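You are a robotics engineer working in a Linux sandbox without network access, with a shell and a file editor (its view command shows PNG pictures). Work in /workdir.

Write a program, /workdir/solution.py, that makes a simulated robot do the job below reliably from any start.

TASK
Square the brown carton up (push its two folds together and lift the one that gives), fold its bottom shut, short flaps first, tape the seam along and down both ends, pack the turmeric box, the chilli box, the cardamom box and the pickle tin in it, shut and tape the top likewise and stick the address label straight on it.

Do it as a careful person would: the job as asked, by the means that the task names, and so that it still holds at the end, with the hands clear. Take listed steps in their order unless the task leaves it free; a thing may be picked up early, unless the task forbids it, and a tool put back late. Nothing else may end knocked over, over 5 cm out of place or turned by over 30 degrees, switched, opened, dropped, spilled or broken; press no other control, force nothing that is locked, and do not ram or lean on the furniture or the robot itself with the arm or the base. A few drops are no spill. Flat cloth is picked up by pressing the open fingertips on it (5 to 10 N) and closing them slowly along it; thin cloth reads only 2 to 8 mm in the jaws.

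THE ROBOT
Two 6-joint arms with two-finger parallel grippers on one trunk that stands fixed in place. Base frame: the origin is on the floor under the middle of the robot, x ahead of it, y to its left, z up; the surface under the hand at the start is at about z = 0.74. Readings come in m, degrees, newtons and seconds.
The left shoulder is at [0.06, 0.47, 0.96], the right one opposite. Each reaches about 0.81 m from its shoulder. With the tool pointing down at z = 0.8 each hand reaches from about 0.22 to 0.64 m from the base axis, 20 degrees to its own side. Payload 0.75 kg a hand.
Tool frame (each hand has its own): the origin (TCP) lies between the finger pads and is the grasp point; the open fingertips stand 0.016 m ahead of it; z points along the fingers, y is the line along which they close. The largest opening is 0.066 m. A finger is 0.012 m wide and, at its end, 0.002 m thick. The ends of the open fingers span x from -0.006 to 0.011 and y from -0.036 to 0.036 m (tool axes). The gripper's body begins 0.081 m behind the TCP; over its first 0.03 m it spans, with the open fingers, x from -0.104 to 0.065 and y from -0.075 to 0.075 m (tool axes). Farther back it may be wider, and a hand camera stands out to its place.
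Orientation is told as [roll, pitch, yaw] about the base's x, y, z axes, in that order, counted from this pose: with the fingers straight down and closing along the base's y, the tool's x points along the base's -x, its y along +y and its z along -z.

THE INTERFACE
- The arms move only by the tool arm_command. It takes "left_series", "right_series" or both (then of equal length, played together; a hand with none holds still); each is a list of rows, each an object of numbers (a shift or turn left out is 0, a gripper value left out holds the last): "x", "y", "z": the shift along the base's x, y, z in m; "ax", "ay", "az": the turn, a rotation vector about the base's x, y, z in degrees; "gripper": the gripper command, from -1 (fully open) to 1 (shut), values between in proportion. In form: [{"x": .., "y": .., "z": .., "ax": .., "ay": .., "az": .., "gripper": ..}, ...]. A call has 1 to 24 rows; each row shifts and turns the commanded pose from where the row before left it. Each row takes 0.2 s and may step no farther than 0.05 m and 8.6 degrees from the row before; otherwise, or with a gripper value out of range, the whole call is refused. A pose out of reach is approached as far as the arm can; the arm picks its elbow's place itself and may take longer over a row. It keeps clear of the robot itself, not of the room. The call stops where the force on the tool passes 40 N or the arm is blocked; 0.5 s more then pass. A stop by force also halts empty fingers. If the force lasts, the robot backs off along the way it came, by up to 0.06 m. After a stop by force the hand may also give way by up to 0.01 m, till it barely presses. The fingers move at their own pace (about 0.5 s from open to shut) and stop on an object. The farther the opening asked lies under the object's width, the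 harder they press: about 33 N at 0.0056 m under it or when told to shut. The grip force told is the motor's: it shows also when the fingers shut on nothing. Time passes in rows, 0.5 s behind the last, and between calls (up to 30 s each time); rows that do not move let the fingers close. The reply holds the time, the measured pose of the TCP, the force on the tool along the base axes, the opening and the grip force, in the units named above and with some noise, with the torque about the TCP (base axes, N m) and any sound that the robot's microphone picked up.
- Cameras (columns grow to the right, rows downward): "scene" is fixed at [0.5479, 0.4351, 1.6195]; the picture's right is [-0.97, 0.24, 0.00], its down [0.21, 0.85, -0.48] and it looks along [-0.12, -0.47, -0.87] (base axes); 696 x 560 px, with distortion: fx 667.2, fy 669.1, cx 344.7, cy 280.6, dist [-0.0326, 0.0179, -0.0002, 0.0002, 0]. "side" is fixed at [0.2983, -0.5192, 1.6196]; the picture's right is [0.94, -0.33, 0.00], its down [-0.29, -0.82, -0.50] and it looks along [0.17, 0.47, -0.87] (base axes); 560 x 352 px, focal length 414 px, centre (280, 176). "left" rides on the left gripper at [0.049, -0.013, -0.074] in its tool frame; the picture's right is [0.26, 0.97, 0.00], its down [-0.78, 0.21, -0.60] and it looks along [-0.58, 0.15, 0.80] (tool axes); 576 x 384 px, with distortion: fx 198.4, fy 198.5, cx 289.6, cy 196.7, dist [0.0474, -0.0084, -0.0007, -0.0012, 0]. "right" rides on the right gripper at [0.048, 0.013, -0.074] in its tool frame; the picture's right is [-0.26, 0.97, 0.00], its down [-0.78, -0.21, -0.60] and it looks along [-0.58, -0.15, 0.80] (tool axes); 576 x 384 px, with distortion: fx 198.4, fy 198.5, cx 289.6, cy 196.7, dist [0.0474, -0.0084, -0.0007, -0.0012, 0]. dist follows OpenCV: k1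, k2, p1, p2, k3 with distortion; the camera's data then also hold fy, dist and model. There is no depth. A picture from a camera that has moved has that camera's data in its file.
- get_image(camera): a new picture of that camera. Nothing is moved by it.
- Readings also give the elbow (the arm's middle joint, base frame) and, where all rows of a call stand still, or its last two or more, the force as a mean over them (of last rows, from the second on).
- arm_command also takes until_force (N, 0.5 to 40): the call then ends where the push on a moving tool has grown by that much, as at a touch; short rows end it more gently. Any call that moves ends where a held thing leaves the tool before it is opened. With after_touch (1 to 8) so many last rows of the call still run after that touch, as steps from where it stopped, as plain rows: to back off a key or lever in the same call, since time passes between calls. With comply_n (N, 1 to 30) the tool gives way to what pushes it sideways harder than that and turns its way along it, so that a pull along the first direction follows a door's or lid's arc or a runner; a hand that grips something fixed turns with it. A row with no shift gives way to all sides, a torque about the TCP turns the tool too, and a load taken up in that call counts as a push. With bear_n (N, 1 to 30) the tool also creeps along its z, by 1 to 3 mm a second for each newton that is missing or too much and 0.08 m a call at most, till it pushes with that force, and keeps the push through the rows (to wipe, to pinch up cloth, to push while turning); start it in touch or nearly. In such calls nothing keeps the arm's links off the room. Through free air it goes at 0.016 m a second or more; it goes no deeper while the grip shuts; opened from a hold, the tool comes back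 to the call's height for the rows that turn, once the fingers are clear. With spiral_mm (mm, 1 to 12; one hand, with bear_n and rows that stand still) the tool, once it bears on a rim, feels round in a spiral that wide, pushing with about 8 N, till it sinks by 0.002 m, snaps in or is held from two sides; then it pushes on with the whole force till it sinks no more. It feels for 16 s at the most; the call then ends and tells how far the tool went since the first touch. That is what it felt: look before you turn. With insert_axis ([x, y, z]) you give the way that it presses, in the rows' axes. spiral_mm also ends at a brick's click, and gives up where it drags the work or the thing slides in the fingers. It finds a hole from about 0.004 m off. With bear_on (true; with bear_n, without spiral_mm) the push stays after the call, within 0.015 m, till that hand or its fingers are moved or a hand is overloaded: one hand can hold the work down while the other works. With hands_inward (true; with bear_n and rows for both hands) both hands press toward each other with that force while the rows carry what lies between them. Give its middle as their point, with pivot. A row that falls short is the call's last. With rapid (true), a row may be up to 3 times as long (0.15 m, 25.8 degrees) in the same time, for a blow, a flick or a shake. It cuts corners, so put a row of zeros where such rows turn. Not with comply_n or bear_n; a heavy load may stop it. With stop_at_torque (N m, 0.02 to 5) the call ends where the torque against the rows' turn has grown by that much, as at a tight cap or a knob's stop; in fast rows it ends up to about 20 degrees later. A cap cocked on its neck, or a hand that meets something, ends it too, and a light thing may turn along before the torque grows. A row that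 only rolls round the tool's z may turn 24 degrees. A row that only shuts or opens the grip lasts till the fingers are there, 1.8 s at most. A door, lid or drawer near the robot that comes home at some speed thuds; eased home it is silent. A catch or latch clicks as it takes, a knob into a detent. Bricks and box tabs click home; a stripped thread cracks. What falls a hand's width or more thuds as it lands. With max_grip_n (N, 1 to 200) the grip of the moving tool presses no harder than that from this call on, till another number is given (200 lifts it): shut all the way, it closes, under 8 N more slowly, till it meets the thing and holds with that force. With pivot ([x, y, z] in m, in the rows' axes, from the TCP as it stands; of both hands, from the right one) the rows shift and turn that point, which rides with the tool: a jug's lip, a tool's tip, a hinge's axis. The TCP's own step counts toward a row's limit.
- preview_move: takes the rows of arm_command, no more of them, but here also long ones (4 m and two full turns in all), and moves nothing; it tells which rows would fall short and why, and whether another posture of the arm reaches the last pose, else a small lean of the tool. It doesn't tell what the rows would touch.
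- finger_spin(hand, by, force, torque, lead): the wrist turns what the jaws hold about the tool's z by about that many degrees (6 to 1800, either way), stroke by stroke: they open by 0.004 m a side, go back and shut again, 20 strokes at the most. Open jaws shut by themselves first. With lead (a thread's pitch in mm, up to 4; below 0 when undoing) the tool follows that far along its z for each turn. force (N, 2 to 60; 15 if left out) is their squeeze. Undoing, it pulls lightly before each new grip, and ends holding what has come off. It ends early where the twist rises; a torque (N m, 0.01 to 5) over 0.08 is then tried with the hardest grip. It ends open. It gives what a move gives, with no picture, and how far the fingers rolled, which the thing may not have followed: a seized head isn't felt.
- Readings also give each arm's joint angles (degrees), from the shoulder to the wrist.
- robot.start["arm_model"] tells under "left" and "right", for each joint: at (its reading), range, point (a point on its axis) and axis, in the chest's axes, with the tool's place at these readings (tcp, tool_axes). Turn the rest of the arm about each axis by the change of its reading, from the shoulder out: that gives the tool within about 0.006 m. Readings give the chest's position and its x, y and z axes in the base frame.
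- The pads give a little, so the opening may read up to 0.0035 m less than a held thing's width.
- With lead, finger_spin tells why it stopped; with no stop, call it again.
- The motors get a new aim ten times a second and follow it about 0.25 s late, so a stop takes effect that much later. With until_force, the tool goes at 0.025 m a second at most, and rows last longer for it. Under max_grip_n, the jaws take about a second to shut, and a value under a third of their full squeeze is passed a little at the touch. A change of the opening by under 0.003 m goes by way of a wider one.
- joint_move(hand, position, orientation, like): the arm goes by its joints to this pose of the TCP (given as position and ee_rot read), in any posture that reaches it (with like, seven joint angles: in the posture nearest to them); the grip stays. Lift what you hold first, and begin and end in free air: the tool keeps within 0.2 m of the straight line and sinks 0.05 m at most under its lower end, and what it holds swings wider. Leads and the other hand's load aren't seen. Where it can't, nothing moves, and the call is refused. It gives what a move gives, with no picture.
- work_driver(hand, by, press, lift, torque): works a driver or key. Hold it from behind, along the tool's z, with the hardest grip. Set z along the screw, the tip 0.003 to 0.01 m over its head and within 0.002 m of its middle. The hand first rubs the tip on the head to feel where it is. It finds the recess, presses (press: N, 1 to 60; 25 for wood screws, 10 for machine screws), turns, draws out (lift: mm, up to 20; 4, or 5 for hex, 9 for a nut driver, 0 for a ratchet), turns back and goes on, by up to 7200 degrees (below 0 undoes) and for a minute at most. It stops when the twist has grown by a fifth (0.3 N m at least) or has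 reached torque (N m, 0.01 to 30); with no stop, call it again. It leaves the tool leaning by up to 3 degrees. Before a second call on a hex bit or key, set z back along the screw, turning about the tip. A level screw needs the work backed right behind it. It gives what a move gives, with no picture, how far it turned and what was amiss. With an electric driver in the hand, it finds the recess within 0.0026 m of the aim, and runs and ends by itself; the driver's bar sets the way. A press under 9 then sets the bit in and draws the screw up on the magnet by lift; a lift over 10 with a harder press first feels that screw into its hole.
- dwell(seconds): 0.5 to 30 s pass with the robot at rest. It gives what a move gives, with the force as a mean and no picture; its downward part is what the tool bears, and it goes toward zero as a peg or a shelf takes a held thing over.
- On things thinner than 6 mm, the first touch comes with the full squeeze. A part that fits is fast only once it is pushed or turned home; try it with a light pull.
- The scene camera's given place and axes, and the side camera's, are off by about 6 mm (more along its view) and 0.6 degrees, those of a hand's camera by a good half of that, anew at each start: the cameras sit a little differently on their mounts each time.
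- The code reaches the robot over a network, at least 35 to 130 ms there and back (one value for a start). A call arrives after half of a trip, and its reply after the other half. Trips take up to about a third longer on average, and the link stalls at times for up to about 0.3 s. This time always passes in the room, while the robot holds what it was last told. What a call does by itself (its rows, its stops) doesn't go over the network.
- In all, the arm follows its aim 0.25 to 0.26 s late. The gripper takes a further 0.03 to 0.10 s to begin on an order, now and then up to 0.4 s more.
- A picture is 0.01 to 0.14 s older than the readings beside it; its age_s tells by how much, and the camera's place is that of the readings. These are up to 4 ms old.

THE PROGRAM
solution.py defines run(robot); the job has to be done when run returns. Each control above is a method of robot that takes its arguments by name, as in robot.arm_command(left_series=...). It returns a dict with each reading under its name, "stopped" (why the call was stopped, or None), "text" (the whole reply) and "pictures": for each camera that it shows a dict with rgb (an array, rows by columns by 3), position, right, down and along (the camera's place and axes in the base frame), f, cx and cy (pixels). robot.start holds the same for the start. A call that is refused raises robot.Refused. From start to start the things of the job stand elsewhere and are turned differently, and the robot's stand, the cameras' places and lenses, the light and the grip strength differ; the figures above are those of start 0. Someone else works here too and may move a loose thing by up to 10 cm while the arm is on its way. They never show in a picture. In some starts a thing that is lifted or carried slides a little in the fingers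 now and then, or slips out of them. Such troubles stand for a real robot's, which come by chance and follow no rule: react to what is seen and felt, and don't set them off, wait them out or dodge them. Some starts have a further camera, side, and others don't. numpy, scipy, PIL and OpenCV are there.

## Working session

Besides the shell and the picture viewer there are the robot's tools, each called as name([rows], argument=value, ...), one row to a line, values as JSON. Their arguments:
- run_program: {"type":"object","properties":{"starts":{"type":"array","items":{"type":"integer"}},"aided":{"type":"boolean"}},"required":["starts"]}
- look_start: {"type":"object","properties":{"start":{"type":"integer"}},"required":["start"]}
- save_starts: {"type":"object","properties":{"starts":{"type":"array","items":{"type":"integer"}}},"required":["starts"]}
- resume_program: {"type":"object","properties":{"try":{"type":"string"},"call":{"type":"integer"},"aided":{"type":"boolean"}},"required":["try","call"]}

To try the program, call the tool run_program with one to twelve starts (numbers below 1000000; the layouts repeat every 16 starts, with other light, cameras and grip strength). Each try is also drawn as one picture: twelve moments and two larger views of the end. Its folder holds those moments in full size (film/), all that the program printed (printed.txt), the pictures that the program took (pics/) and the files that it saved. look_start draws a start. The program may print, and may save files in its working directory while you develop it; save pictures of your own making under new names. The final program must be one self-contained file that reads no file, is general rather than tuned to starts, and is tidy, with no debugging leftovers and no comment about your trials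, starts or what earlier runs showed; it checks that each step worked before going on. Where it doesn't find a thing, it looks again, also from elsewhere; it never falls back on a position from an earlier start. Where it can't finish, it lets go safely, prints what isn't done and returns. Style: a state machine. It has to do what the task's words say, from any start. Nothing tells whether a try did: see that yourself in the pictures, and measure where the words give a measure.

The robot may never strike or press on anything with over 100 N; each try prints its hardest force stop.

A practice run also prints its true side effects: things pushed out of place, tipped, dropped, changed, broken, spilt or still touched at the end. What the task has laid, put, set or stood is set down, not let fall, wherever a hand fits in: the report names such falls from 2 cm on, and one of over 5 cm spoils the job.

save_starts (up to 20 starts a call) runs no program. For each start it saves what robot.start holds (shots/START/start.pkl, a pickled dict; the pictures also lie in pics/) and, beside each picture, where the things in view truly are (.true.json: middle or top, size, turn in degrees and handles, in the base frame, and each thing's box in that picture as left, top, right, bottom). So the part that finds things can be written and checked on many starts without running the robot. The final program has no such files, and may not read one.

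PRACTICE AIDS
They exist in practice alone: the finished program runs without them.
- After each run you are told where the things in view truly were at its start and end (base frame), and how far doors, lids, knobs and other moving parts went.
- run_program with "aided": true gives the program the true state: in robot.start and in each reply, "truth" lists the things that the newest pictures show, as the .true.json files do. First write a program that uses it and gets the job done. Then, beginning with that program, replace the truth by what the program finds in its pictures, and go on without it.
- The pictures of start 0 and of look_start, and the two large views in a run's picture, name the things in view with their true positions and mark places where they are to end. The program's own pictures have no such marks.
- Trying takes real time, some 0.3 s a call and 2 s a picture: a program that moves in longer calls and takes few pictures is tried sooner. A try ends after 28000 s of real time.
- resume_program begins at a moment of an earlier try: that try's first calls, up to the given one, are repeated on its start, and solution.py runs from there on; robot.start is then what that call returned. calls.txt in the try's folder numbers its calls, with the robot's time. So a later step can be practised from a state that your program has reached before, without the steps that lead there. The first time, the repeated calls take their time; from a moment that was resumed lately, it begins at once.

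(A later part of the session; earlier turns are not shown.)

```bash
cd /workdir && ls && wc -l src/* dev/*
```

```text
__pycache__
bak
dev
pics
runs
shots
solution.py
src
start0
v
   130 src/10_geometry.py
   361 src/20_arms.py
   140 src/30_things.py
   177 src/40_sight.py
   410 src/60_job.py
     4 dev/S.py
    40 dev/V.py
     8 dev/b.sh
    13 dev/c1.py
    47 dev/c2.py
    19 dev/c3.py
    34 dev/c4.py
    18 dev/c5.py
    36 dev/cam.py
    45 dev/d1.py
     2 dev/dl.sh
    25 dev/dry.py
    26 dev/dry2.py
    25 dev/e1.py
    15 dev/e10.py
    19 dev/e11.py
    27 dev/e12.py
     2 dev/e13.py
    18 dev/e14.py
    26 dev/e15.py
    75 dev/e16.py
    21 dev/e2.py
    24 dev/e3.py
    17 dev/e4.py
    23 dev/e5.py
    23 dev/e6.py
    24 dev/e7.py
     9 dev/e8.py
    21 dev/e9.py
    21 dev/f1.py
    21 dev/f2.py
     9 dev/f3.py
    16 dev/f4.py
    14 dev/f5.py
    21 dev/f6.py
    11 dev/face.py
     2 dev/last.sh
     2 dev/lg.sh
    89 dev/lib0.py
   101 dev/lib1.py
    11 dev/mk.sh
    20 dev/mont.py
    60 dev/pnp.pkl
     3 dev/pv.sh
    78 dev/shim.py
     2 dev/tail.py
    11 dev/top16.py
     6 dev/v1.py
    45 dev/x1.py
    25 dev/x2.py
    35 dev/x3.py
    13 dev/x4.py
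    21 dev/x5.py
  2541 total
```

```bash
cd /workdir && cat src/10_geometry.py src/20_arms.py
```

```text
"""Square up a flat carton, tape its bottom, pack it, tape its top and label it.

Lengths are in metres and angles in degrees, in the robot's base frame.
"""
from collections import namedtuple
from functools import lru_cache

import cv2
import numpy as np
from scipy.spatial.transform import Rotation

AHEAD, LEFT, UP = np.eye(3)
NONE = np.zeros(3)


class Trouble(Exception):
    """A step did not work."""


# ---------------------------------------------------------------- geometry

def sin(angle):
    return np.sin(np.radians(angle))


def cos(angle):
    return np.cos(np.radians(angle))


def vec(*values):
    return np.array(values, float)


def norm(v):
    return float(np.linalg.norm(v))


def unit(v):
    return np.asarray(v, float) / norm(v)


def heading(angle):
    return vec(cos(angle), sin(angle), 0)


def bearing(v):
    return float(np.degrees(np.arctan2(v[1], v[0])))


def wrap(angle, period=360):
    return (angle + period / 2) % period - period / 2


def turn(rotvec):
    return cv2.Rodrigues(np.radians(np.asarray(rotvec, float)))[0]


def rotvec(matrix):
    return np.degrees(Rotation.from_matrix(matrix).as_rotvec())


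def about_y(angle):
    c, s = cos(angle), sin(angle)
    return np.array([[c, 0, s], [0, 1, 0], [-s, 0, c]])


def about_z(angle):
    c, s = cos(angle), sin(angle)
    return np.array([[c, -s, 0], [s, c, 0], [0, 0, 1]])


def tool_axes(along, camera_side):
    """The tool pointing `along`, with its camera towards `camera_side`."""
    z = unit(along)
    x = unit(camera_side - z * (camera_side @ z))
    return np.column_stack([x, np.cross(z, x), z])


def leaning(towards, tilt):
    """The tool tilted from straight down `towards` a level direction, camera underneath."""
    return tool_axes(towards * sin(tilt) - UP * cos(tilt), -towards * cos(tilt) - UP * sin(tilt))


@lru_cache(maxsize=None)
def prism(sides):
    """The edges of the unit prism: their ends, and the outward normals of the two faces that meet there."""
    faces = [heading(360 * k / sides) for k in range(sides)]
    corners = [heading(360 * (k + 0.5) / sides) / cos(180 / sides) for k in range(sides)]
    edges = [(corners[k - 1] + up, corners[k] + up, faces[k], up) for k in range(sides) for up in (UP, -UP)]
    return np.array(edges + [(corners[k - 1] - UP, corners[k - 1] + UP, faces[k - 1], faces[k]) for k in range(sides)])


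class Box(namedtuple("Box", "middle axes half sides", defaults=(4,))):
    """A box, or with many sides a cylinder about its third axis."""

    def at(self, local):
        return self.middle + (local * self.half) @ self.axes.T

    def local(self, points):
        return (points - self.middle) @ self.axes / self.half

    def distance(self, points):
        beyond = np.abs((points - self.middle) @ self.axes) - self.half
        return np.linalg.norm(np.maximum(beyond, 0), axis=-1) + np.minimum(beyond.max(axis=-1), 0)

    def hit(self, eye, points):
        """Whether the rays from the eye through the points meet the box."""
        start = self.local(eye)
        way = self.local(points) - start + 1e-12
        near, far = np.sort([(-1 - start) / way, (1 - start) / way], axis=0)
        return np.maximum(near.max(axis=-1), 0) < far.min(axis=-1)

    def outline(self, eye, spacing):
        """Local places along the outline that the eye sees, and its directions there."""
        edges = prism(self.sides)
        facing = edges[:, 2:] @ self.local(eye) > 1
        starts, ends = np.moveaxis(edges[facing[:, 0] != facing[:, 1], :2], 1, 0)
        ways = self.at(ends) - self.at(starts)
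        lengths = np.linalg.norm(ways, axis=1)
        run = np.arange(spacing / 2, lengths.sum(), spacing)
        edge = np.searchsorted(np.cumsum(lengths), run)
        left = (np.cumsum(lengths)[edge] - run) / lengths[edge]
        return ends[edge] + (starts - ends)[edge] * left[:, None], ways[edge] / lengths[edge, None]


def clearance(balls, boxes):
    """The least gap between balls (rows of x, y, z, radius) and boxes."""
    return min((float((box.distance(balls[:, :3]) - balls[:, 3]).min()) for box in boxes), default=1.0)


# ---------------------------------------------------------------- arms

WIDE = 0.066
FINGERTIP = vec(0.002, 0, 0.016)

# Where an arm's working point is to go and the force it is to exert there; what is left out stays as it is.
Goal = namedtuple("Goal", "place axes opening push", defaults=(None, None, None, NONE))


class Arm:
    """Kinematics of one arm, and what it was last told.

    True joint angles are the readings plus `offset`. Moves are planned in true
    angles and sent as the poses that the robot would read there.
    """
    ELBOW, FOREARM, HAND = vec(0.05955, 0, 0.3), 0.3, 0.1997
    LOW = vec(-170, -99, 33, -169, -100, -169)
    HIGH = vec(170, 65, 165, 169, 121, 169)
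    FRICTION = vec(0.15, 0.85, 0.45, 0.05, 0.15, 0.15)  # how far each joint trails its aim
    STIFFNESS = np.radians(vec(50, 250, 227, 78, 60, 12))  # N m per degree

    def __init__(self, name):
        self.name = name
        self.sign = 1 if name == "right" else -1
        self.shoulder = vec(0.06, -0.47 * self.sign, 0.96)
        self.offset = np.zeros(6)
        self.trailing = np.zeros(6)
        self.point = FINGERTIP
        self.load = np.zeros((0, 4))  # balls round what the hand holds, in tool axes
        self.weight, self.push = 0.0, NONE
        self.reading = self.width = self.force = self.aim = self.told = None

    def chain(self, q):
        """Elbow, wrist, TCP and tool axes."""
        upper = about_z(self.sign * q[0]) @ about_y(q[1])
        fore = upper @ about_y(q[2])
        axes = fore @ about_z(self.sign * q[3]) @ about_y(q[4]) @ about_z(self.sign * q[5])
        elbow = self.shoulder + upper @ self.ELBOW
        wrist = elbow + fore[:, 2] * self.FOREARM
        return elbow, wrist, wrist + axes[:, 2] * self.HAND, axes

    def pose(self, q):
        _, _, tcp, axes = self.chain(q)
        return Goal(tcp + axes @ self.point, axes)

    def postures(self, goal):
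        """The joint angles, within their limits, that reach the goal."""
        wrist = goal.place - goal.axes @ (self.point + UP * self.HAND) - self.shoulder
        upper = norm(self.ELBOW)
        crook = np.degrees(np.arctan2(self.ELBOW[0], self.ELBOW[2]))
        c = (wrist @ wrist - upper ** 2 - self.FOREARM ** 2) / (2 * upper * self.FOREARM)
        if abs(c) > 1:
            return []
        bend = np.degrees(np.arccos(c))
        lift = np.degrees(np.arctan2(norm(wrist[:2]), wrist[2])
                          - np.arctan2(self.FOREARM * sin(bend), upper + self.FOREARM * c))
        m = (about_z(bearing(wrist)) @ about_y(lift + bend)).T @ goal.axes
        pitch = np.degrees(np.arccos(np.clip(m[2, 2], -1, 1)))
        found = [vec(self.sign * bearing(wrist), lift - crook, bend + crook, self.sign * bearing(s * m[:, 2]),
                     s * pitch, self.sign * bearing(s * vec(-m[2, 0], m[2, 1]))) for s in (1, -1)]
        return [q for q in found if np.all((q - self.offset > self.LOW) & (q - self.offset < self.HIGH))]

    def follow(self, q, goal):
        """The posture for a goal near the pose at q, or None."""
        found = [p for p in self.postures(goal) if np.abs(p - q).max() < 60]
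        return found[0] if found else None

    def balls(self, q, opening):
        """Balls round the fingers, hand, load and forearm."""
        elbow, wrist, tcp, axes = self.chain(q)
        hand = np.vstack([hand_balls(opening), self.load])
        hand[:, :3] = tcp + hand[:, :3] @ axes.T
        return np.vstack([hand, np.c_[np.linspace(wrist, elbow, 7), np.full(7, 0.035)]])

    def room_along(self, path, boxes):
        """The least gap to the boxes at the path's goals, in the best posture; -1 where it is out of reach."""
        def room(q):
            gaps = []
            for goal in path:
                q = self.follow(q, goal)
                if q is None or abs(q[4]) < 18:
                    return -1
                gaps.append(clearance(self.balls(q, WIDE), boxes))
            return min(gaps)
        return max(map(room, self.postures(path[0])), default=-1)

    def first_possible(self, paths):
        """The first of the paths that the arm can follow from where it is."""
        for path in paths:
            if plan_lines({self: path}, {self: self.aim}):
                return path
        raise Trouble("the %s arm does not reach" % self.name)

    def strain(self, q):
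        """How far the joints yield to the push and to the load's weight."""
        def work(angles):
            _, _, tcp, axes = self.chain(angles)
            return (tcp + axes @ self.point) @ self.push + (tcp + axes @ self.point * 0.4)[2] * self.weight
        return np.degrees([work(q + d) - work(q - d) for d in np.eye(6) / 2]) / self.STIFFNESS

    @property
    def goal(self):
        return self.pose(self.aim)._replace(push=self.push)

    @property
    def now(self):
        return self.pose(self.reading + self.offset)

    def by(self, shift, opening=None):
        return Goal(self.goal.place + shift, None, opening)

    def back(self, distance, opening=None):
        return self.by(-self.goal.axes[:, 2] * distance, opening)

    def settle(self):
        """Take the readings as what the arm is being told; right only where it presses on nothing."""
        self.push = NONE
        self.told = self.chain(self.reading + self.FRICTION * self.trailing + self.strain(self.reading))[2:]

    def row(self, q, opening, push=NONE):
        """The row of arm_command that takes the arm on to the true angles q."""
        before = self.aim + self.strain(self.aim)
        self.aim, self.push = q, push
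        q = q + self.strain(q)
        self.trailing = np.clip(self.trailing + (q - before) / 0.15, -1, 1)
        tcp, axes = self.chain(q - self.offset + self.FRICTION * self.trailing)[2:]
        shift, twist = tcp - self.told[0], rotvec(axes @ self.told[1].T)
        shift *= 0.0499 / max(0.0499, norm(shift))
        twist *= 8.55 / max(8.55, norm(twist))
        self.told = self.told[0] + shift, turn(twist) @ self.told[1]
        row = dict(zip(("x", "y", "z", "ax", "ay", "az"), map(float, np.r_[shift, twist])))
        if opening is not None:
            row["gripper"] = float(np.clip(1 - 2 * opening / WIDE, -1, 1))
        return row


def hand_balls(opening):
    half = opening / 2
    side = [(x, half + r, z, r) for z, r, xs in ((0.012, 0.003, (-0.003, 0.008)), (-0.005, 0.004, (-0.008, 0.01)),
                                                 (-0.025, 0.007, (-0.011, 0.012)), (-0.05, 0.011, (-0.017, 0.017)))
            for x in xs] + [(0, 0.058, -0.095, 0.017), (0, 0.03, -0.095, 0.022)]
    middle = [(0.054, 0.013, -0.087, 0.012), (0.054, -0.013, -0.087, 0.012), (-0.081, 0, -0.105, 0.027),
              (-0.045, 0, -0.12, 0.02), (0, 0, -0.115, 0.033), (0, 0, -0.155, 0.033)]
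    return np.array(side + [(x, -y, z, r) for x, y, z, r in side] + middle)


def between(start, end, part):
    return Goal(start.place + (end.place - start.place) * part,
                turn(rotvec(end.axes @ start.axes.T) * part) @ start.axes, end.opening,
                start.push + (end.push - start.push) * part)


def completed(goal, before):
    if goal.place is None:
        goal = goal._replace(place=before.place, push=before.push)
    return goal._replace(axes=before.axes) if goal.axes is None else goal


def carried(goal, middle, *stages):
    """The goals of a hand on a thing that makes each (shift, turn about its middle) in turn."""
    path = [goal]
    for shift, twist in stages:
        count = int(norm(twist) / 6) + 1
        part = turn(twist / count)
        for _ in range(count):
            place, axes, _, push = path[-1]
            path.append(Goal(middle + part @ (place - middle) + shift / count, part @ axes, None, part @ push))
            middle = middle + shift / count
    return path[1:]


def plan_lines(paths, starts, step=0.035):
    """Rows of {arm: (angles, opening)} along straight lines through the goals, the arms in step.

    Gives None where a line leaves the arm's reach.
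    """
    rows, q, pushes = [], dict(starts), {arm: arm.push for arm in paths}
    for k in range(max(map(len, paths.values()))):
        legs = {}
        for arm, path in paths.items():
            start = arm.pose(q[arm])._replace(push=pushes[arm])
            legs[arm] = start, completed(path[k] if k < len(path) else Goal(), start)
            pushes[arm] = legs[arm][1].push
        count = 1.0
        for arm, (start, end) in legs.items():
            length, angle = norm(end.place - start.place), norm(rotvec(end.axes @ start.axes.T))
            count = max(count, length / step, angle / 7, (length + np.radians(angle) * norm(arm.point)) / 0.04,
                        norm(end.push - start.push) / 3)
        done, stride = 0.0, 1 / np.ceil(count)
        while done < 1 - 1e-6:
            for share in (1, 1 / 2, 1 / 4, 1 / 8, 1 / 16):
                part = min(1.0, done + stride * share)
                new = {arm: arm.follow(q[arm], between(*legs[arm], part)) for arm in paths}
                if all(p is not None and np.abs(p - q[arm]).max() < 12 for arm, p in new.items()):
                    break
            else:
                return None
            done, q = part, new
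            rows.append({arm: (q[arm], *between(*legs[arm], part)[2:]) for arm in paths})
    return rows


def plan_swing(arm, postures):
    """Joint angles, row by row, straight from each posture to the next."""
    rows = []
    for start, end in zip(postures, postures[1:]):
        poses = [arm.chain(q)[2:] for q in np.linspace(start, end, 9)]
        pace = max(max(norm(b[0] - a[0]) / 0.042, norm(rotvec(b[1] @ a[1].T)) / 7.5) for a, b in zip(poses, poses[1:]))
        rows += list(np.linspace(start, end, int(max(8 * pace, np.abs(end - start).max() / 11)) + 2)[1:])
    return rows


class Body:
    """Both arms, moved through the robot's controls."""
    REST = vec(5, -35, 105, 0, 80, 0)

    def __init__(self, robot, obstacles):
        self.robot = robot
        self.obstacles = obstacles
        self.left, self.right = self.arms = Arm("left"), Arm("right")
        self.heard = ""
        self.take(robot.start)
        for arm in self.arms:
            self.start_afresh(arm)

    def take(self, reply):
        for arm in self.arms:
            arm.reading = np.delete(np.asarray(reply[arm.name + "_joint angles"], float), 2)
            arm.width = reply[arm.name + "_gripper_width"]
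            arm.force = vec(*reply[arm.name + "_ft_force"])
        self.time = reply["t"]
        self.heard += " " + (reply.get("heard") or "")

    @staticmethod
    def start_afresh(arm):
        arm.settle()
        arm.aim = arm.reading + arm.offset

    def play(self, rows, **options):
        """Send planned rows; tells whether they ran to their end."""
        for first in range(0, len(rows), 24):
            part, began = rows[first:first + 24], self.time
            series = {arm.name + "_series": [arm.row(*row[arm]) for row in part] for arm in part[0]}
            reply = self.robot.arm_command(**series, **options)
            self.take(reply)
            if reply["stopped"] or self.time - began < 0.2 * len(part):
                for arm in part[0]:
                    self.start_afresh(arm)
                return False
        return True

    def move(self, left=None, right=None, step=0.035, may_stop=False, **options):
        """Go along straight lines through a goal, or a list of goals, for either hand."""
        paths = {arm: [path] if isinstance(path, Goal) else path
                 for arm, path in zip(self.arms, (left, right)) if path is not None}
        rows = plan_lines(paths, {arm: arm.aim for arm in paths}, step)
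        if rows is None:
            raise Trouble("a move leads out of reach")
        ended = self.play(rows, **options)
        if not ended and not may_stop:
            raise Trouble("a move was stopped")
        return ended

    def move_one(self, arm, path, **options):
        return self.move(**{arm.name: path}, **options)

    def correct(self, *arms):
        """In free air, take out what the hands have come to rest beside their goals."""
        for _ in range(2):
            off = [arm for arm in arms if norm(arm.now.place - arm.goal.place) > 0.0025]
            for arm in arms:
                arm.settle()
            if not off:
                return
            goals = {arm.name: arm.goal for arm in off}
            for arm in off:
                self.start_afresh(arm)
            self.move(**goals)

    def room(self, arm, q, opening):
        """How near the arm in this posture comes to things or to the other arm."""
        other = self.right if arm is self.left else self.left
        mine, theirs = arm.balls(q, opening), other.balls(other.aim, other.width)
        gaps = np.linalg.norm(mine[:, None, :3] - theirs[:, :3], axis=2) - mine[:, 3:] - theirs[:, 3]
        return min(clearance(mine, self.obstacles()), float(gaps.min()) - 0.015)

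    def swing(self, arm, end, opening=None):
        """Go through free air to a posture, by a higher way where things lie between."""
        width = max(arm.width, opening or 0)

        def raised(q, height):
            place, axes = arm.pose(q)[:2]
            inwards = unit((arm.shoulder - place) * vec(1, 1, 0))
            for nearer in (0, 0.05, 0.1):
                for p in arm.postures(Goal(place + UP * height + inwards * nearer, axes)):
                    if np.abs(p - q).max() < 60:
                        return p
            return q + vec(0, -110 * height, 0, 0, 0, 0)

        ways = [[]] + [way for h in (0.06, 0.13, 0.22) for a, b in [(raised(arm.aim, h), raised(end, h))]
                       for way in ([a], [b], [a, b], [a, self.REST, b])]
        needed = min(0.03, self.room(arm, arm.aim, width), self.room(arm, end, width)) - 0.003
        best = None
        for way in ways:
            rows = plan_swing(arm, [arm.aim] + way + [end])
            room = min(self.room(arm, q, width) for q in rows)
            if best is None or room > best[0]:
                best = room, rows
            if room >= needed:
                break
        if best[0] < min(needed, 0.005):
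            raise Trouble("no free way for the %s arm" % arm.name)
        bent = np.array([abs(q[4] - arm.offset[4]) > 14 for q in best[1]])
        for rows in np.split(best[1], np.flatnonzero(np.diff(bent)) + 1):
            if abs(rows[0][4] - arm.offset[4]) <= 14:
                self.by_joints(arm, rows[-1])
            elif not self.play([{arm: (q, opening)} for q in rows]):
                raise Trouble("the %s arm was stopped on its way" % arm.name)
        arm.settle()

    def by_joints(self, arm, q):
        """Go straight to a posture by the joints, as the wrist must where it is nearly stretched."""
        tcp, axes = arm.chain(q - arm.offset)[2:]
        told = Rotation.from_matrix(axes @ np.diag([-1.0, 1, -1])).as_euler("xyz", degrees=True)
        self.take(self.robot.joint_move(hand=arm.name, position=tcp.tolist(), orientation=told.tolist(),
                                        like=np.insert(q - arm.offset, 2, 0).tolist()))
        arm.aim, arm.told = q, (tcp, axes)

    @staticmethod
    def choose(arm, paths, fitting=np.any):
        """The first path, with its starting posture, that the arm can follow without straightening its wrist.

        Failing that, the one that straightens it least; None if none can be followed.
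        """
        best = None
        for path in paths:
            for q in sorted(filter(fitting, arm.postures(path[0])), key=lambda p: np.abs(p - arm.aim).sum()):
                rows = plan_lines({arm: path}, {arm: q})
                if rows:
                    bend = min(abs(row[arm][0][4]) for row in rows)
                    if bend >= 18:
                        return path, q
                    if best is None or bend > best[0] + 1:
                        best = bend, path, q
        return best and best[1:]

    def approach(self, arm, *paths, fitting=np.any):
        """Go through free air to the start of the best of these paths, and give that path."""
        chosen = self.choose(arm, paths, fitting)
        if not chosen:
            raise Trouble("the %s arm does not reach" % arm.name)
        path, q = chosen
        self.swing(arm, q, path[0].opening)
        self.correct(arm)
        return path

    def rest(self, *arms):
        for arm in arms:
            self.swing(arm, self.REST)
```

```bash
cd /workdir && cat src/30_things.py src/40_sight.py
```

```text
# ---------------------------------------------------------------- things

class Flat(namedtuple("Flat", "x y yaw table")):
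    """The flat carton, from the middle of the fold that lies on the table; `yaw` points to its top flaps."""
    LONG, SHORT = 0.24, 0.17  # to the left fold and to the right one
    PANELS = (((0, 0.002), (0.24, 0.002), 0.1365), ((-0.17, 0.008), (0, 0.002), 0.1325),
              ((0.07, 0.012), (0.24, 0.006), 0.1325), ((-0.17, 0.012), (0.07, 0.012), 0.1365))

    @property
    def along(self):
        return heading(self.yaw + 90)

    def at(self, along, ahead, up):
        return vec(self.x, self.y, self.table + up) + self.along * along + heading(self.yaw) * ahead

    def solids(self):
        """The two panels that lie on the table and the two on top of them, each with its flaps."""
        found = []
        for (a, low), (b, high), half in self.PANELS:
            start, end = self.at(a, 0, low), self.at(b, 0, high)
            way, ahead = unit(end - start), heading(self.yaw)
            found.append(("card", Box((start + end) / 2, np.column_stack([ahead, way, np.cross(ahead, way)]),
                                      vec(half, norm(end - start) / 2, Carton.BOARD / 2))))
        return found


class Carton:
    """The standing carton.

    `along` runs down the seam to the end on the robot's left, `across` to the
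    far side; `rim` is the height of the upper short flaps' folds.
    """
    LENGTH, WIDTH, DEPTH, FLAP, BOARD = 0.244, 0.174, 0.094, 0.085, 0.0035
    STEP = 0.004  # the long flaps fold this much beyond the short ones

    def __init__(self, x, y, yaw, table, upright=False, corner=90.0):
        self.x, self.y, self.yaw, self.table = x, y, yaw, table
        self.upright = upright  # on its shut bottom, not on its open top flaps
        self.corner = corner  # the angle in the near left corner
        self.flaps = np.zeros(4)  # how far the upper left, right, near and far flap are folded in

    @property
    def rim(self):
        return self.table + self.DEPTH + self.STEP + (self.BOARD / 2 if self.upright else self.FLAP)

    @property
    def along(self):
        return heading(self.yaw + 90)

    @property
    def across(self):
        return heading(self.yaw)

    def at(self, along, across, up):
        return vec(self.x, self.y, self.rim + up) + self.along * along + heading(self.yaw + self.corner - 90) * across

    def panels(self):
        """The four walls, down to the table, and the four upper flaps."""
        walls, flaps = [], []
        ends = heading(self.yaw + self.corner)
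        for middle, outwards, width, angle in zip(
                (self.at(self.LENGTH / 2, 0, 0), self.at(-self.LENGTH / 2, 0, 0),
                 self.at(0, -self.WIDTH / 2, self.STEP), self.at(0, self.WIDTH / 2, self.STEP)),
                (ends, -ends, -self.across, self.across), (self.WIDTH, self.WIDTH, self.LENGTH, self.LENGTH),
                self.flaps):
            fold, height = np.cross(UP, outwards), middle[2] - self.table
            walls.append(Box(middle - UP * height / 2, np.column_stack([outwards, fold, UP]),
                             vec(self.BOARD, width + self.BOARD, height) / 2))
            spoke = UP * cos(angle) - outwards * sin(angle)
            flaps.append(Box(middle + spoke * self.FLAP / 2, np.column_stack([np.cross(fold, spoke), fold, spoke]),
                             vec(self.BOARD, width - 3 * self.BOARD, self.FLAP) / 2))
        return walls + flaps

    def solids(self):
        return [("card", panel) for panel in self.panels()]


class Gun(namedtuple("Gun", "place axes")):
    """The tape gun. Its axes run along the handle to the nose, to the roll's side, and along the roller."""
    ROLLER, ROLLER_RADIUS = vec(0.236, -0.0325, 0), 0.012
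    ROLL, ROLL_RADIUS = vec(0.132, 0.0275, 0), 0.0525
    BLADE = vec(0.223, -0.008, 0)
    GRIP, WEIGHT = vec(0.048, 0, -0.007), 4.0
    BALLS = np.array([(-0.05, 0, 0, 0.025), (0, 0, 0, 0.025), (0.132, 0.0275, 0, 0.056), (0.225, -0.025, 0, 0.028)])

    def at(self, point):
        return self.place + self.axes @ point

    def boxes(self):
        return [Box(self.at(vec(0.004, 0, 0)), self.axes, vec(0.07, 0.011, 0.022)),
                Box(self.at(vec(0.16, 0.018, 0)), self.axes, vec(0.09, 0.063, 0.029))]


GOODS = {"turmeric box": ("yellow", (0.09, 0.05, 0.034)), "chilli box": ("red", (0.09, 0.05, 0.034)),
         "cardamom box": ("green", (0.075, 0.045, 0.03)), "pickle tin": ("tin", (0.056, 0.056, 0.042))}

# How a good is gripped: tilted along it, tilted across it, rolled about the fingers, and how far behind its middle.
Hold = namedtuple("Hold", "tilt aside roll behind", defaults=(0, 0, 0.0))


class Good(namedtuple("Good", "name size x y yaw floor")):
    """A thing to be packed; the jaws take it across its second size."""
    GRIP_HEIGHT = 0.025

    @property
    def box(self):
        return Box(vec(self.x, self.y, self.floor + self.size[2] / 2), about_z(self.yaw), vec(*self.size) / 2,
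                   24 if self.name == "pickle tin" else 4)

    def solids(self):
        return [(GOODS[self.name][0], self.box)]

    def balls(self):
        reach = heading(self.yaw) * (self.size[0] - self.size[1] * 0.9) / 2
        return np.array([(*(self.box.middle + reach * k), self.size[1] * 0.55) for k in (-1, 0, 1)])

    def turns(self):
        """The same good under each yaw that it looks the same in."""
        return [self._replace(yaw=self.yaw + a) for a in range(0, 360, 30 if self.name == "pickle tin" else 180)]

    def grasp(self, hold, lift=0.0, opening=None):
        towards = heading(self.yaw)
        axes = turn(towards * hold.aside) @ leaning(towards, hold.tilt) @ about_z(hold.roll)
        tcp = vec(self.x, self.y, self.floor + self.GRIP_HEIGHT + lift) - towards * hold.behind
        return Goal(tcp + axes @ FINGERTIP, axes, opening)


class Feeder(namedtuple("Feeder", "x y yaw table")):
    """The label feeder, from the label's middle; `yaw` points away from the label's free end."""
    LABEL, HEIGHT = vec(0.114, 0.076, 0.0002), 0.075

    def boxes(self):
        axes, top = about_z(self.yaw), vec(self.x, self.y, self.table + self.HEIGHT)
        return [Box(top + axes @ vec(0.026, 0, -self.HEIGHT / 2), axes, vec(0.118, 0.12, self.HEIGHT) / 2),
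                Box(top, axes, self.LABEL / 2)]

    def solids(self):
        return [("paper", self.boxes()[1])]


# ---------------------------------------------------------------- sight

def ramp(value, low, high):
    return np.clip((value - low) / (high - low), 0, 1)


# How well a colour fits each kind, from 0 to 1. It is given by its logarithmic brightness, its
# red over green and its green over blue, each less that of the table.
KINDS = {
    "card": lambda v, r, y: (ramp(r * 0.65 + y * 0.75, 0.09, 0.19) * ramp(r, 0.02, 0.07) * ramp(r, 0.6, 0.5)
                             * ramp(y, 0.9, 0.7) * ramp(v, -1.9, -1.6)),
    "tape": lambda v, r, y: ramp(r * 0.5 + y * 0.85, 0.36, 0.5) * ramp(r, 0.85, 0.7) * ramp(r, 0.1, 0.2),
    "red": lambda v, r, y: ramp(r - 0.6 * np.maximum(y, 0), 0.2, 0.55) * ramp(v, -2.6, -2.3),
    "yellow": lambda v, r, y: ramp(y - 1.8 * np.maximum(r, 0), 0.1, 0.45) * ramp(r, -0.15, -0.05) * ramp(v, -2.2, -1.9),
    "green": lambda v, r, y: ramp(-r, 0.12, 0.35) * ramp(y, -0.2, -0.05) * ramp(v, -2.4, -2.1),
    "blue": lambda v, r, y: ramp(-r - y, 0.55, 0.85) * ramp(-y, 0.3, 0.45) * ramp(v, -2.3, -2.0),
    "steel": lambda v, r, y: ramp(-y - r * 0.5, 0.06, 0.16),
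    "paper": lambda v, r, y: ramp(v, -0.65, -0.3) * ramp(r * 0.65 + y * 0.75, 0.14, 0.02),
    "dark": lambda v, r, y: ramp(-v, 0.45, 0.75) * ramp(r * 0.65 + y * 0.75, 0.06, -0.02) * ramp(r, -0.5, -0.35)
    * ramp(y, -0.65, -0.5),
    "table": lambda v, r, y: ramp(np.hypot(r, y), 0.12, 0.07) * ramp(v, -0.6, -0.4),
}

Marks = namedtuple("Marks", "solid local pixels normals sigma tried")


class Camera:
    """How a camera truly sits, as a shift and turn in its own axes, and the table's colour in it."""
    SPREAD = vec(0.006, 0.006, 0.01, 0.6, 0.6, 0.6)

    def __init__(self, name, arm=None):
        self.name, self.arm = name, arm
        self.seat, self.white = np.zeros(6), None
        self.spread = self.SPREAD * (0.6 if arm else 1)


class View:
    """One picture."""

    def __init__(self, camera, picture, table):
        self.camera = camera
        self.rgb = np.asarray(picture["rgb"], np.float32)
        self.given = vec(*picture["position"]), np.column_stack([picture[k] for k in ("right", "down", "along")])
        self.focal = vec(picture["f"], picture.get("fy", picture["f"]))
        self.centre = vec(picture["cx"], picture["cy"])
        self.lens = vec(*picture.get("dist", np.zeros(5)))
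        if camera.arm:
            self.angles, self.opening = camera.arm.reading, camera.arm.width
            self.hand_as_read = camera.arm.chain(self.angles)[2:]
        self.locate()
        if camera.white is None:
            camera.white = self.table_colour(table)

    def locate(self):
        """Work out the true place and axes from the present calibration."""
        place, axes = self.given
        if self.camera.arm:
            self.hand = self.camera.arm.chain(self.angles + self.camera.arm.offset)[2:]
            twist = self.hand[1] @ self.hand_as_read[1].T
            place, axes = self.hand[0] + twist @ (place - self.hand_as_read[0]), twist @ axes
        self.place, self.axes = place + axes @ self.camera.seat[:3], axes @ turn(self.camera.seat[3:])

    def project(self, points):
        seen = (points - self.place) @ self.axes
        x, y = np.moveaxis(seen[..., :2] / np.maximum(seen[..., 2:], 1e-3), -1, 0)
        k1, k2, p1, p2, k3 = self.lens
        r2 = np.minimum(x * x + y * y, 4)
        gain, xy = 1 + r2 * (k1 + r2 * (k2 + r2 * k3)), np.clip(x * y, -2, 2)
        return self.centre + self.focal * np.stack([x * gain + 2 * p1 * xy + p2 * (r2 + 2 * np.minimum(x * x, 4)),
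                                                    y * gain + 2 * p2 * xy + p1 * (r2 + 2 * np.minimum(y * y, 4))], -1)

    def holds(self, pixels, margin=3):
        return np.all((pixels > margin) & (pixels < vec(*self.rgb.shape[1::-1]) - 1 - margin), axis=-1)

    def colours(self, pixels):
        """The colours at a table of pixel places."""
        return cv2.remap(self.rgb, np.clip(pixels, -9, 9999).astype(np.float32), None, cv2.INTER_LINEAR,
                         borderMode=cv2.BORDER_REPLICATE)

    def likeness(self, kind, colours):
        red, green, blue = np.moveaxis(np.log(colours + 6) - self.camera.white, -1, 0)
        return KINDS[kind]((red + green + blue) / 3, red - green, green - blue)

    def table_colour(self, table):
        """The commonest light, pale colour where the table is to be expected."""
        x, y = np.meshgrid(np.arange(0.34, 0.6, 0.008), np.arange(-0.7, 0.35, 0.012))
        pixels = self.project(np.dstack([x, y, np.full(x.shape, table)]))
        colours = np.log(cv2.blur(self.colours(pixels), (2, 2))[self.holds(pixels)] + 6)
        tints = colours - colours.mean(axis=1, keepdims=True)
        pale = np.ptp(tints, axis=1) < np.percentile(np.ptp(tints, axis=1)[colours[:, 2] > np.percentile(colours[:, 2], 75)], 50) + 0.12
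        chosen = pale & (colours[:, 2] > np.percentile(colours[:, 2], 90) - 0.3)
        if np.mean(colours[chosen].max(axis=1) < np.log(256)) > 0.1:
            chosen &= colours.max(axis=1) < np.log(256)
        return np.median(tints[chosen], axis=0) + np.median(colours[chosen].mean(axis=1))

    def outline(self, solids):
        """Points on the outline of the coloured solids: solid, place in it, place, tangent and way out."""
        found = []
        for index, (kind, solid) in enumerate(solids):
            spacing = max(0.003, 4 * norm(solid.middle - self.place) / self.focal[0], solid.half.max() / 15)
            local, tangents = solid.outline(self.place, spacing)
            points = solid.at(local)
            out = np.cross(tangents, points - self.place)
            out *= (np.sign(np.sum(out * (points - solid.middle), axis=1)) / np.linalg.norm(out, axis=1))[:, None]
            free = self.holds(self.project(points))
            for other_kind, other in solids:
                if other is not solid and other_kind == kind:
                    free &= ~other.hit(self.place, points + out * 0.001)
            found.append((np.full(free.sum(), index), local[free], points[free], tangents[free], out[free]))
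        return [np.concatenate(column) for column in zip(*found)]

    def find_edges(self, solids, reach):
        """Look across the solids' outline, as far as `reach`, for where their colour ends."""
        solid, local, points, tangents, out = self.outline(solids)
        if not len(solid):
            return Marks(solid, local, local[:, :2], local[:, :2], local[:, 0], 0)
        pixels = self.project(points)
        normals = (self.project(points + tangents * 1e-4) - pixels)[:, ::-1] * vec(1, -1)
        normals /= np.linalg.norm(normals, axis=1, keepdims=True) + 1e-12
        scale = np.sum((self.project(points + out * 1e-4) - pixels) * normals, axis=1) / 1e-4
        normals, scale = normals * np.sign(scale)[:, None], np.abs(scale)
        stride = normals * np.maximum(0.5, reach * scale / 12)[:, None]
        colours = self.colours(pixels[:, None] + np.arange(-18, 19)[:, None] * stride[:, None])
        like, dark = np.zeros(colours.shape[:2]), self.likeness("dark", colours)
        kinds = np.array([kind for kind, _ in solids])[solid]
        for kind in set(kinds):
            like[kinds == kind] = self.likeness(kind, colours[kinds == kind])
        steps = np.arange(-12, 13)
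        fall = np.stack([like[:, k + 13:k + 18].mean(axis=1) - like[:, k + 19:k + 24].mean(axis=1) for k in steps], 1)
        best = np.argmax(fall - np.abs(steps) / 60, axis=1)
        rows, window = np.arange(len(best))[:, None], best[:, None] + np.arange(13)
        near = colours[rows, window]
        contrast = near[:, :4].mean(axis=1) - near[:, -4:].mean(axis=1)
        slope = np.maximum(np.einsum("nkc,nc->nk", near[:, 1:-3] - near[:, 3:-1], contrast), 0) ** 2 + 1e-6
        pixels = pixels + stride * (steps[best] + slope @ np.arange(-4, 5) / slope.sum(axis=1))[:, None]
        clear = np.where(kinds == "paper", dark[:, 12:17].mean(axis=1) < 0.8, dark[:, 12:25].mean(axis=1) < 0.25)
        good = (fall[rows[:, 0], best] > 0.4) & self.holds(pixels)
        good &= (kinds == "paper") | (dark[rows, window[:, 8:]].mean(axis=1) < 0.4)
        return Marks(solid[good], local[good], pixels[good], normals[good], np.hypot(0.5, scale[good] * 0.0008),
                     int(np.sum(clear | good)))

    def misfit(self, solids, marks):
        """How far the solids' outline lies from the marks, in standard errors."""
        middles, spans = (np.array(column)[marks.solid] for column in zip(*[(s.middle, s.axes * s.half) for _, s in solids]))
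        pixels = self.project(middles + np.einsum("nij,nj->ni", spans, marks.local))
        return np.sum((pixels - marks.pixels) * marks.normals, axis=1) / marks.sigma


Fit = namedtuple("Fit", "values doubt support count")


def fit(build, start, spread, views, reaches):
    """Adjust the values that `build` makes coloured solids from, till their outlines lie on edges in the views.

    `support` is the share of the outline in plain view that then lies on an edge.
    """
    start, spread = np.asarray(start, float), np.asarray(spread, float)
    moved = np.zeros(len(start))
    for reach in reaches:
        solids = build(start + moved * spread)
        marks = [view.find_edges(solids, reach) for view in views]

        def misfit(change):
            changed = build(start + (moved + change) * spread)
            return np.concatenate([view.misfit(changed, m) for view, m in zip(views, marks)])
        errors, change = misfit(0), np.zeros(len(start))
        slopes = np.column_stack([(misfit(d) - errors) / 0.01 for d in np.eye(len(start)) * 0.01])
        for tolerance in np.geomspace(reach / 0.0015, max(1.5, reach / 0.008), 6):
            weights = 0.15 / (1 + ((errors + slopes @ change) / tolerance) ** 2) ** 2
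            normal = (slopes.T * weights) @ slopes + np.eye(len(start))
            change = -np.linalg.solve(normal, (slopes.T * weights) @ errors + moved)
        moved += change
    count = int(np.sum(np.abs(errors + slopes @ change) < 2.5))
    return Fit(start + moved * spread, np.sqrt(np.diag(np.linalg.inv(normal))) * spread,
               count / (sum(m.tried for m in marks) + 5), count)
```

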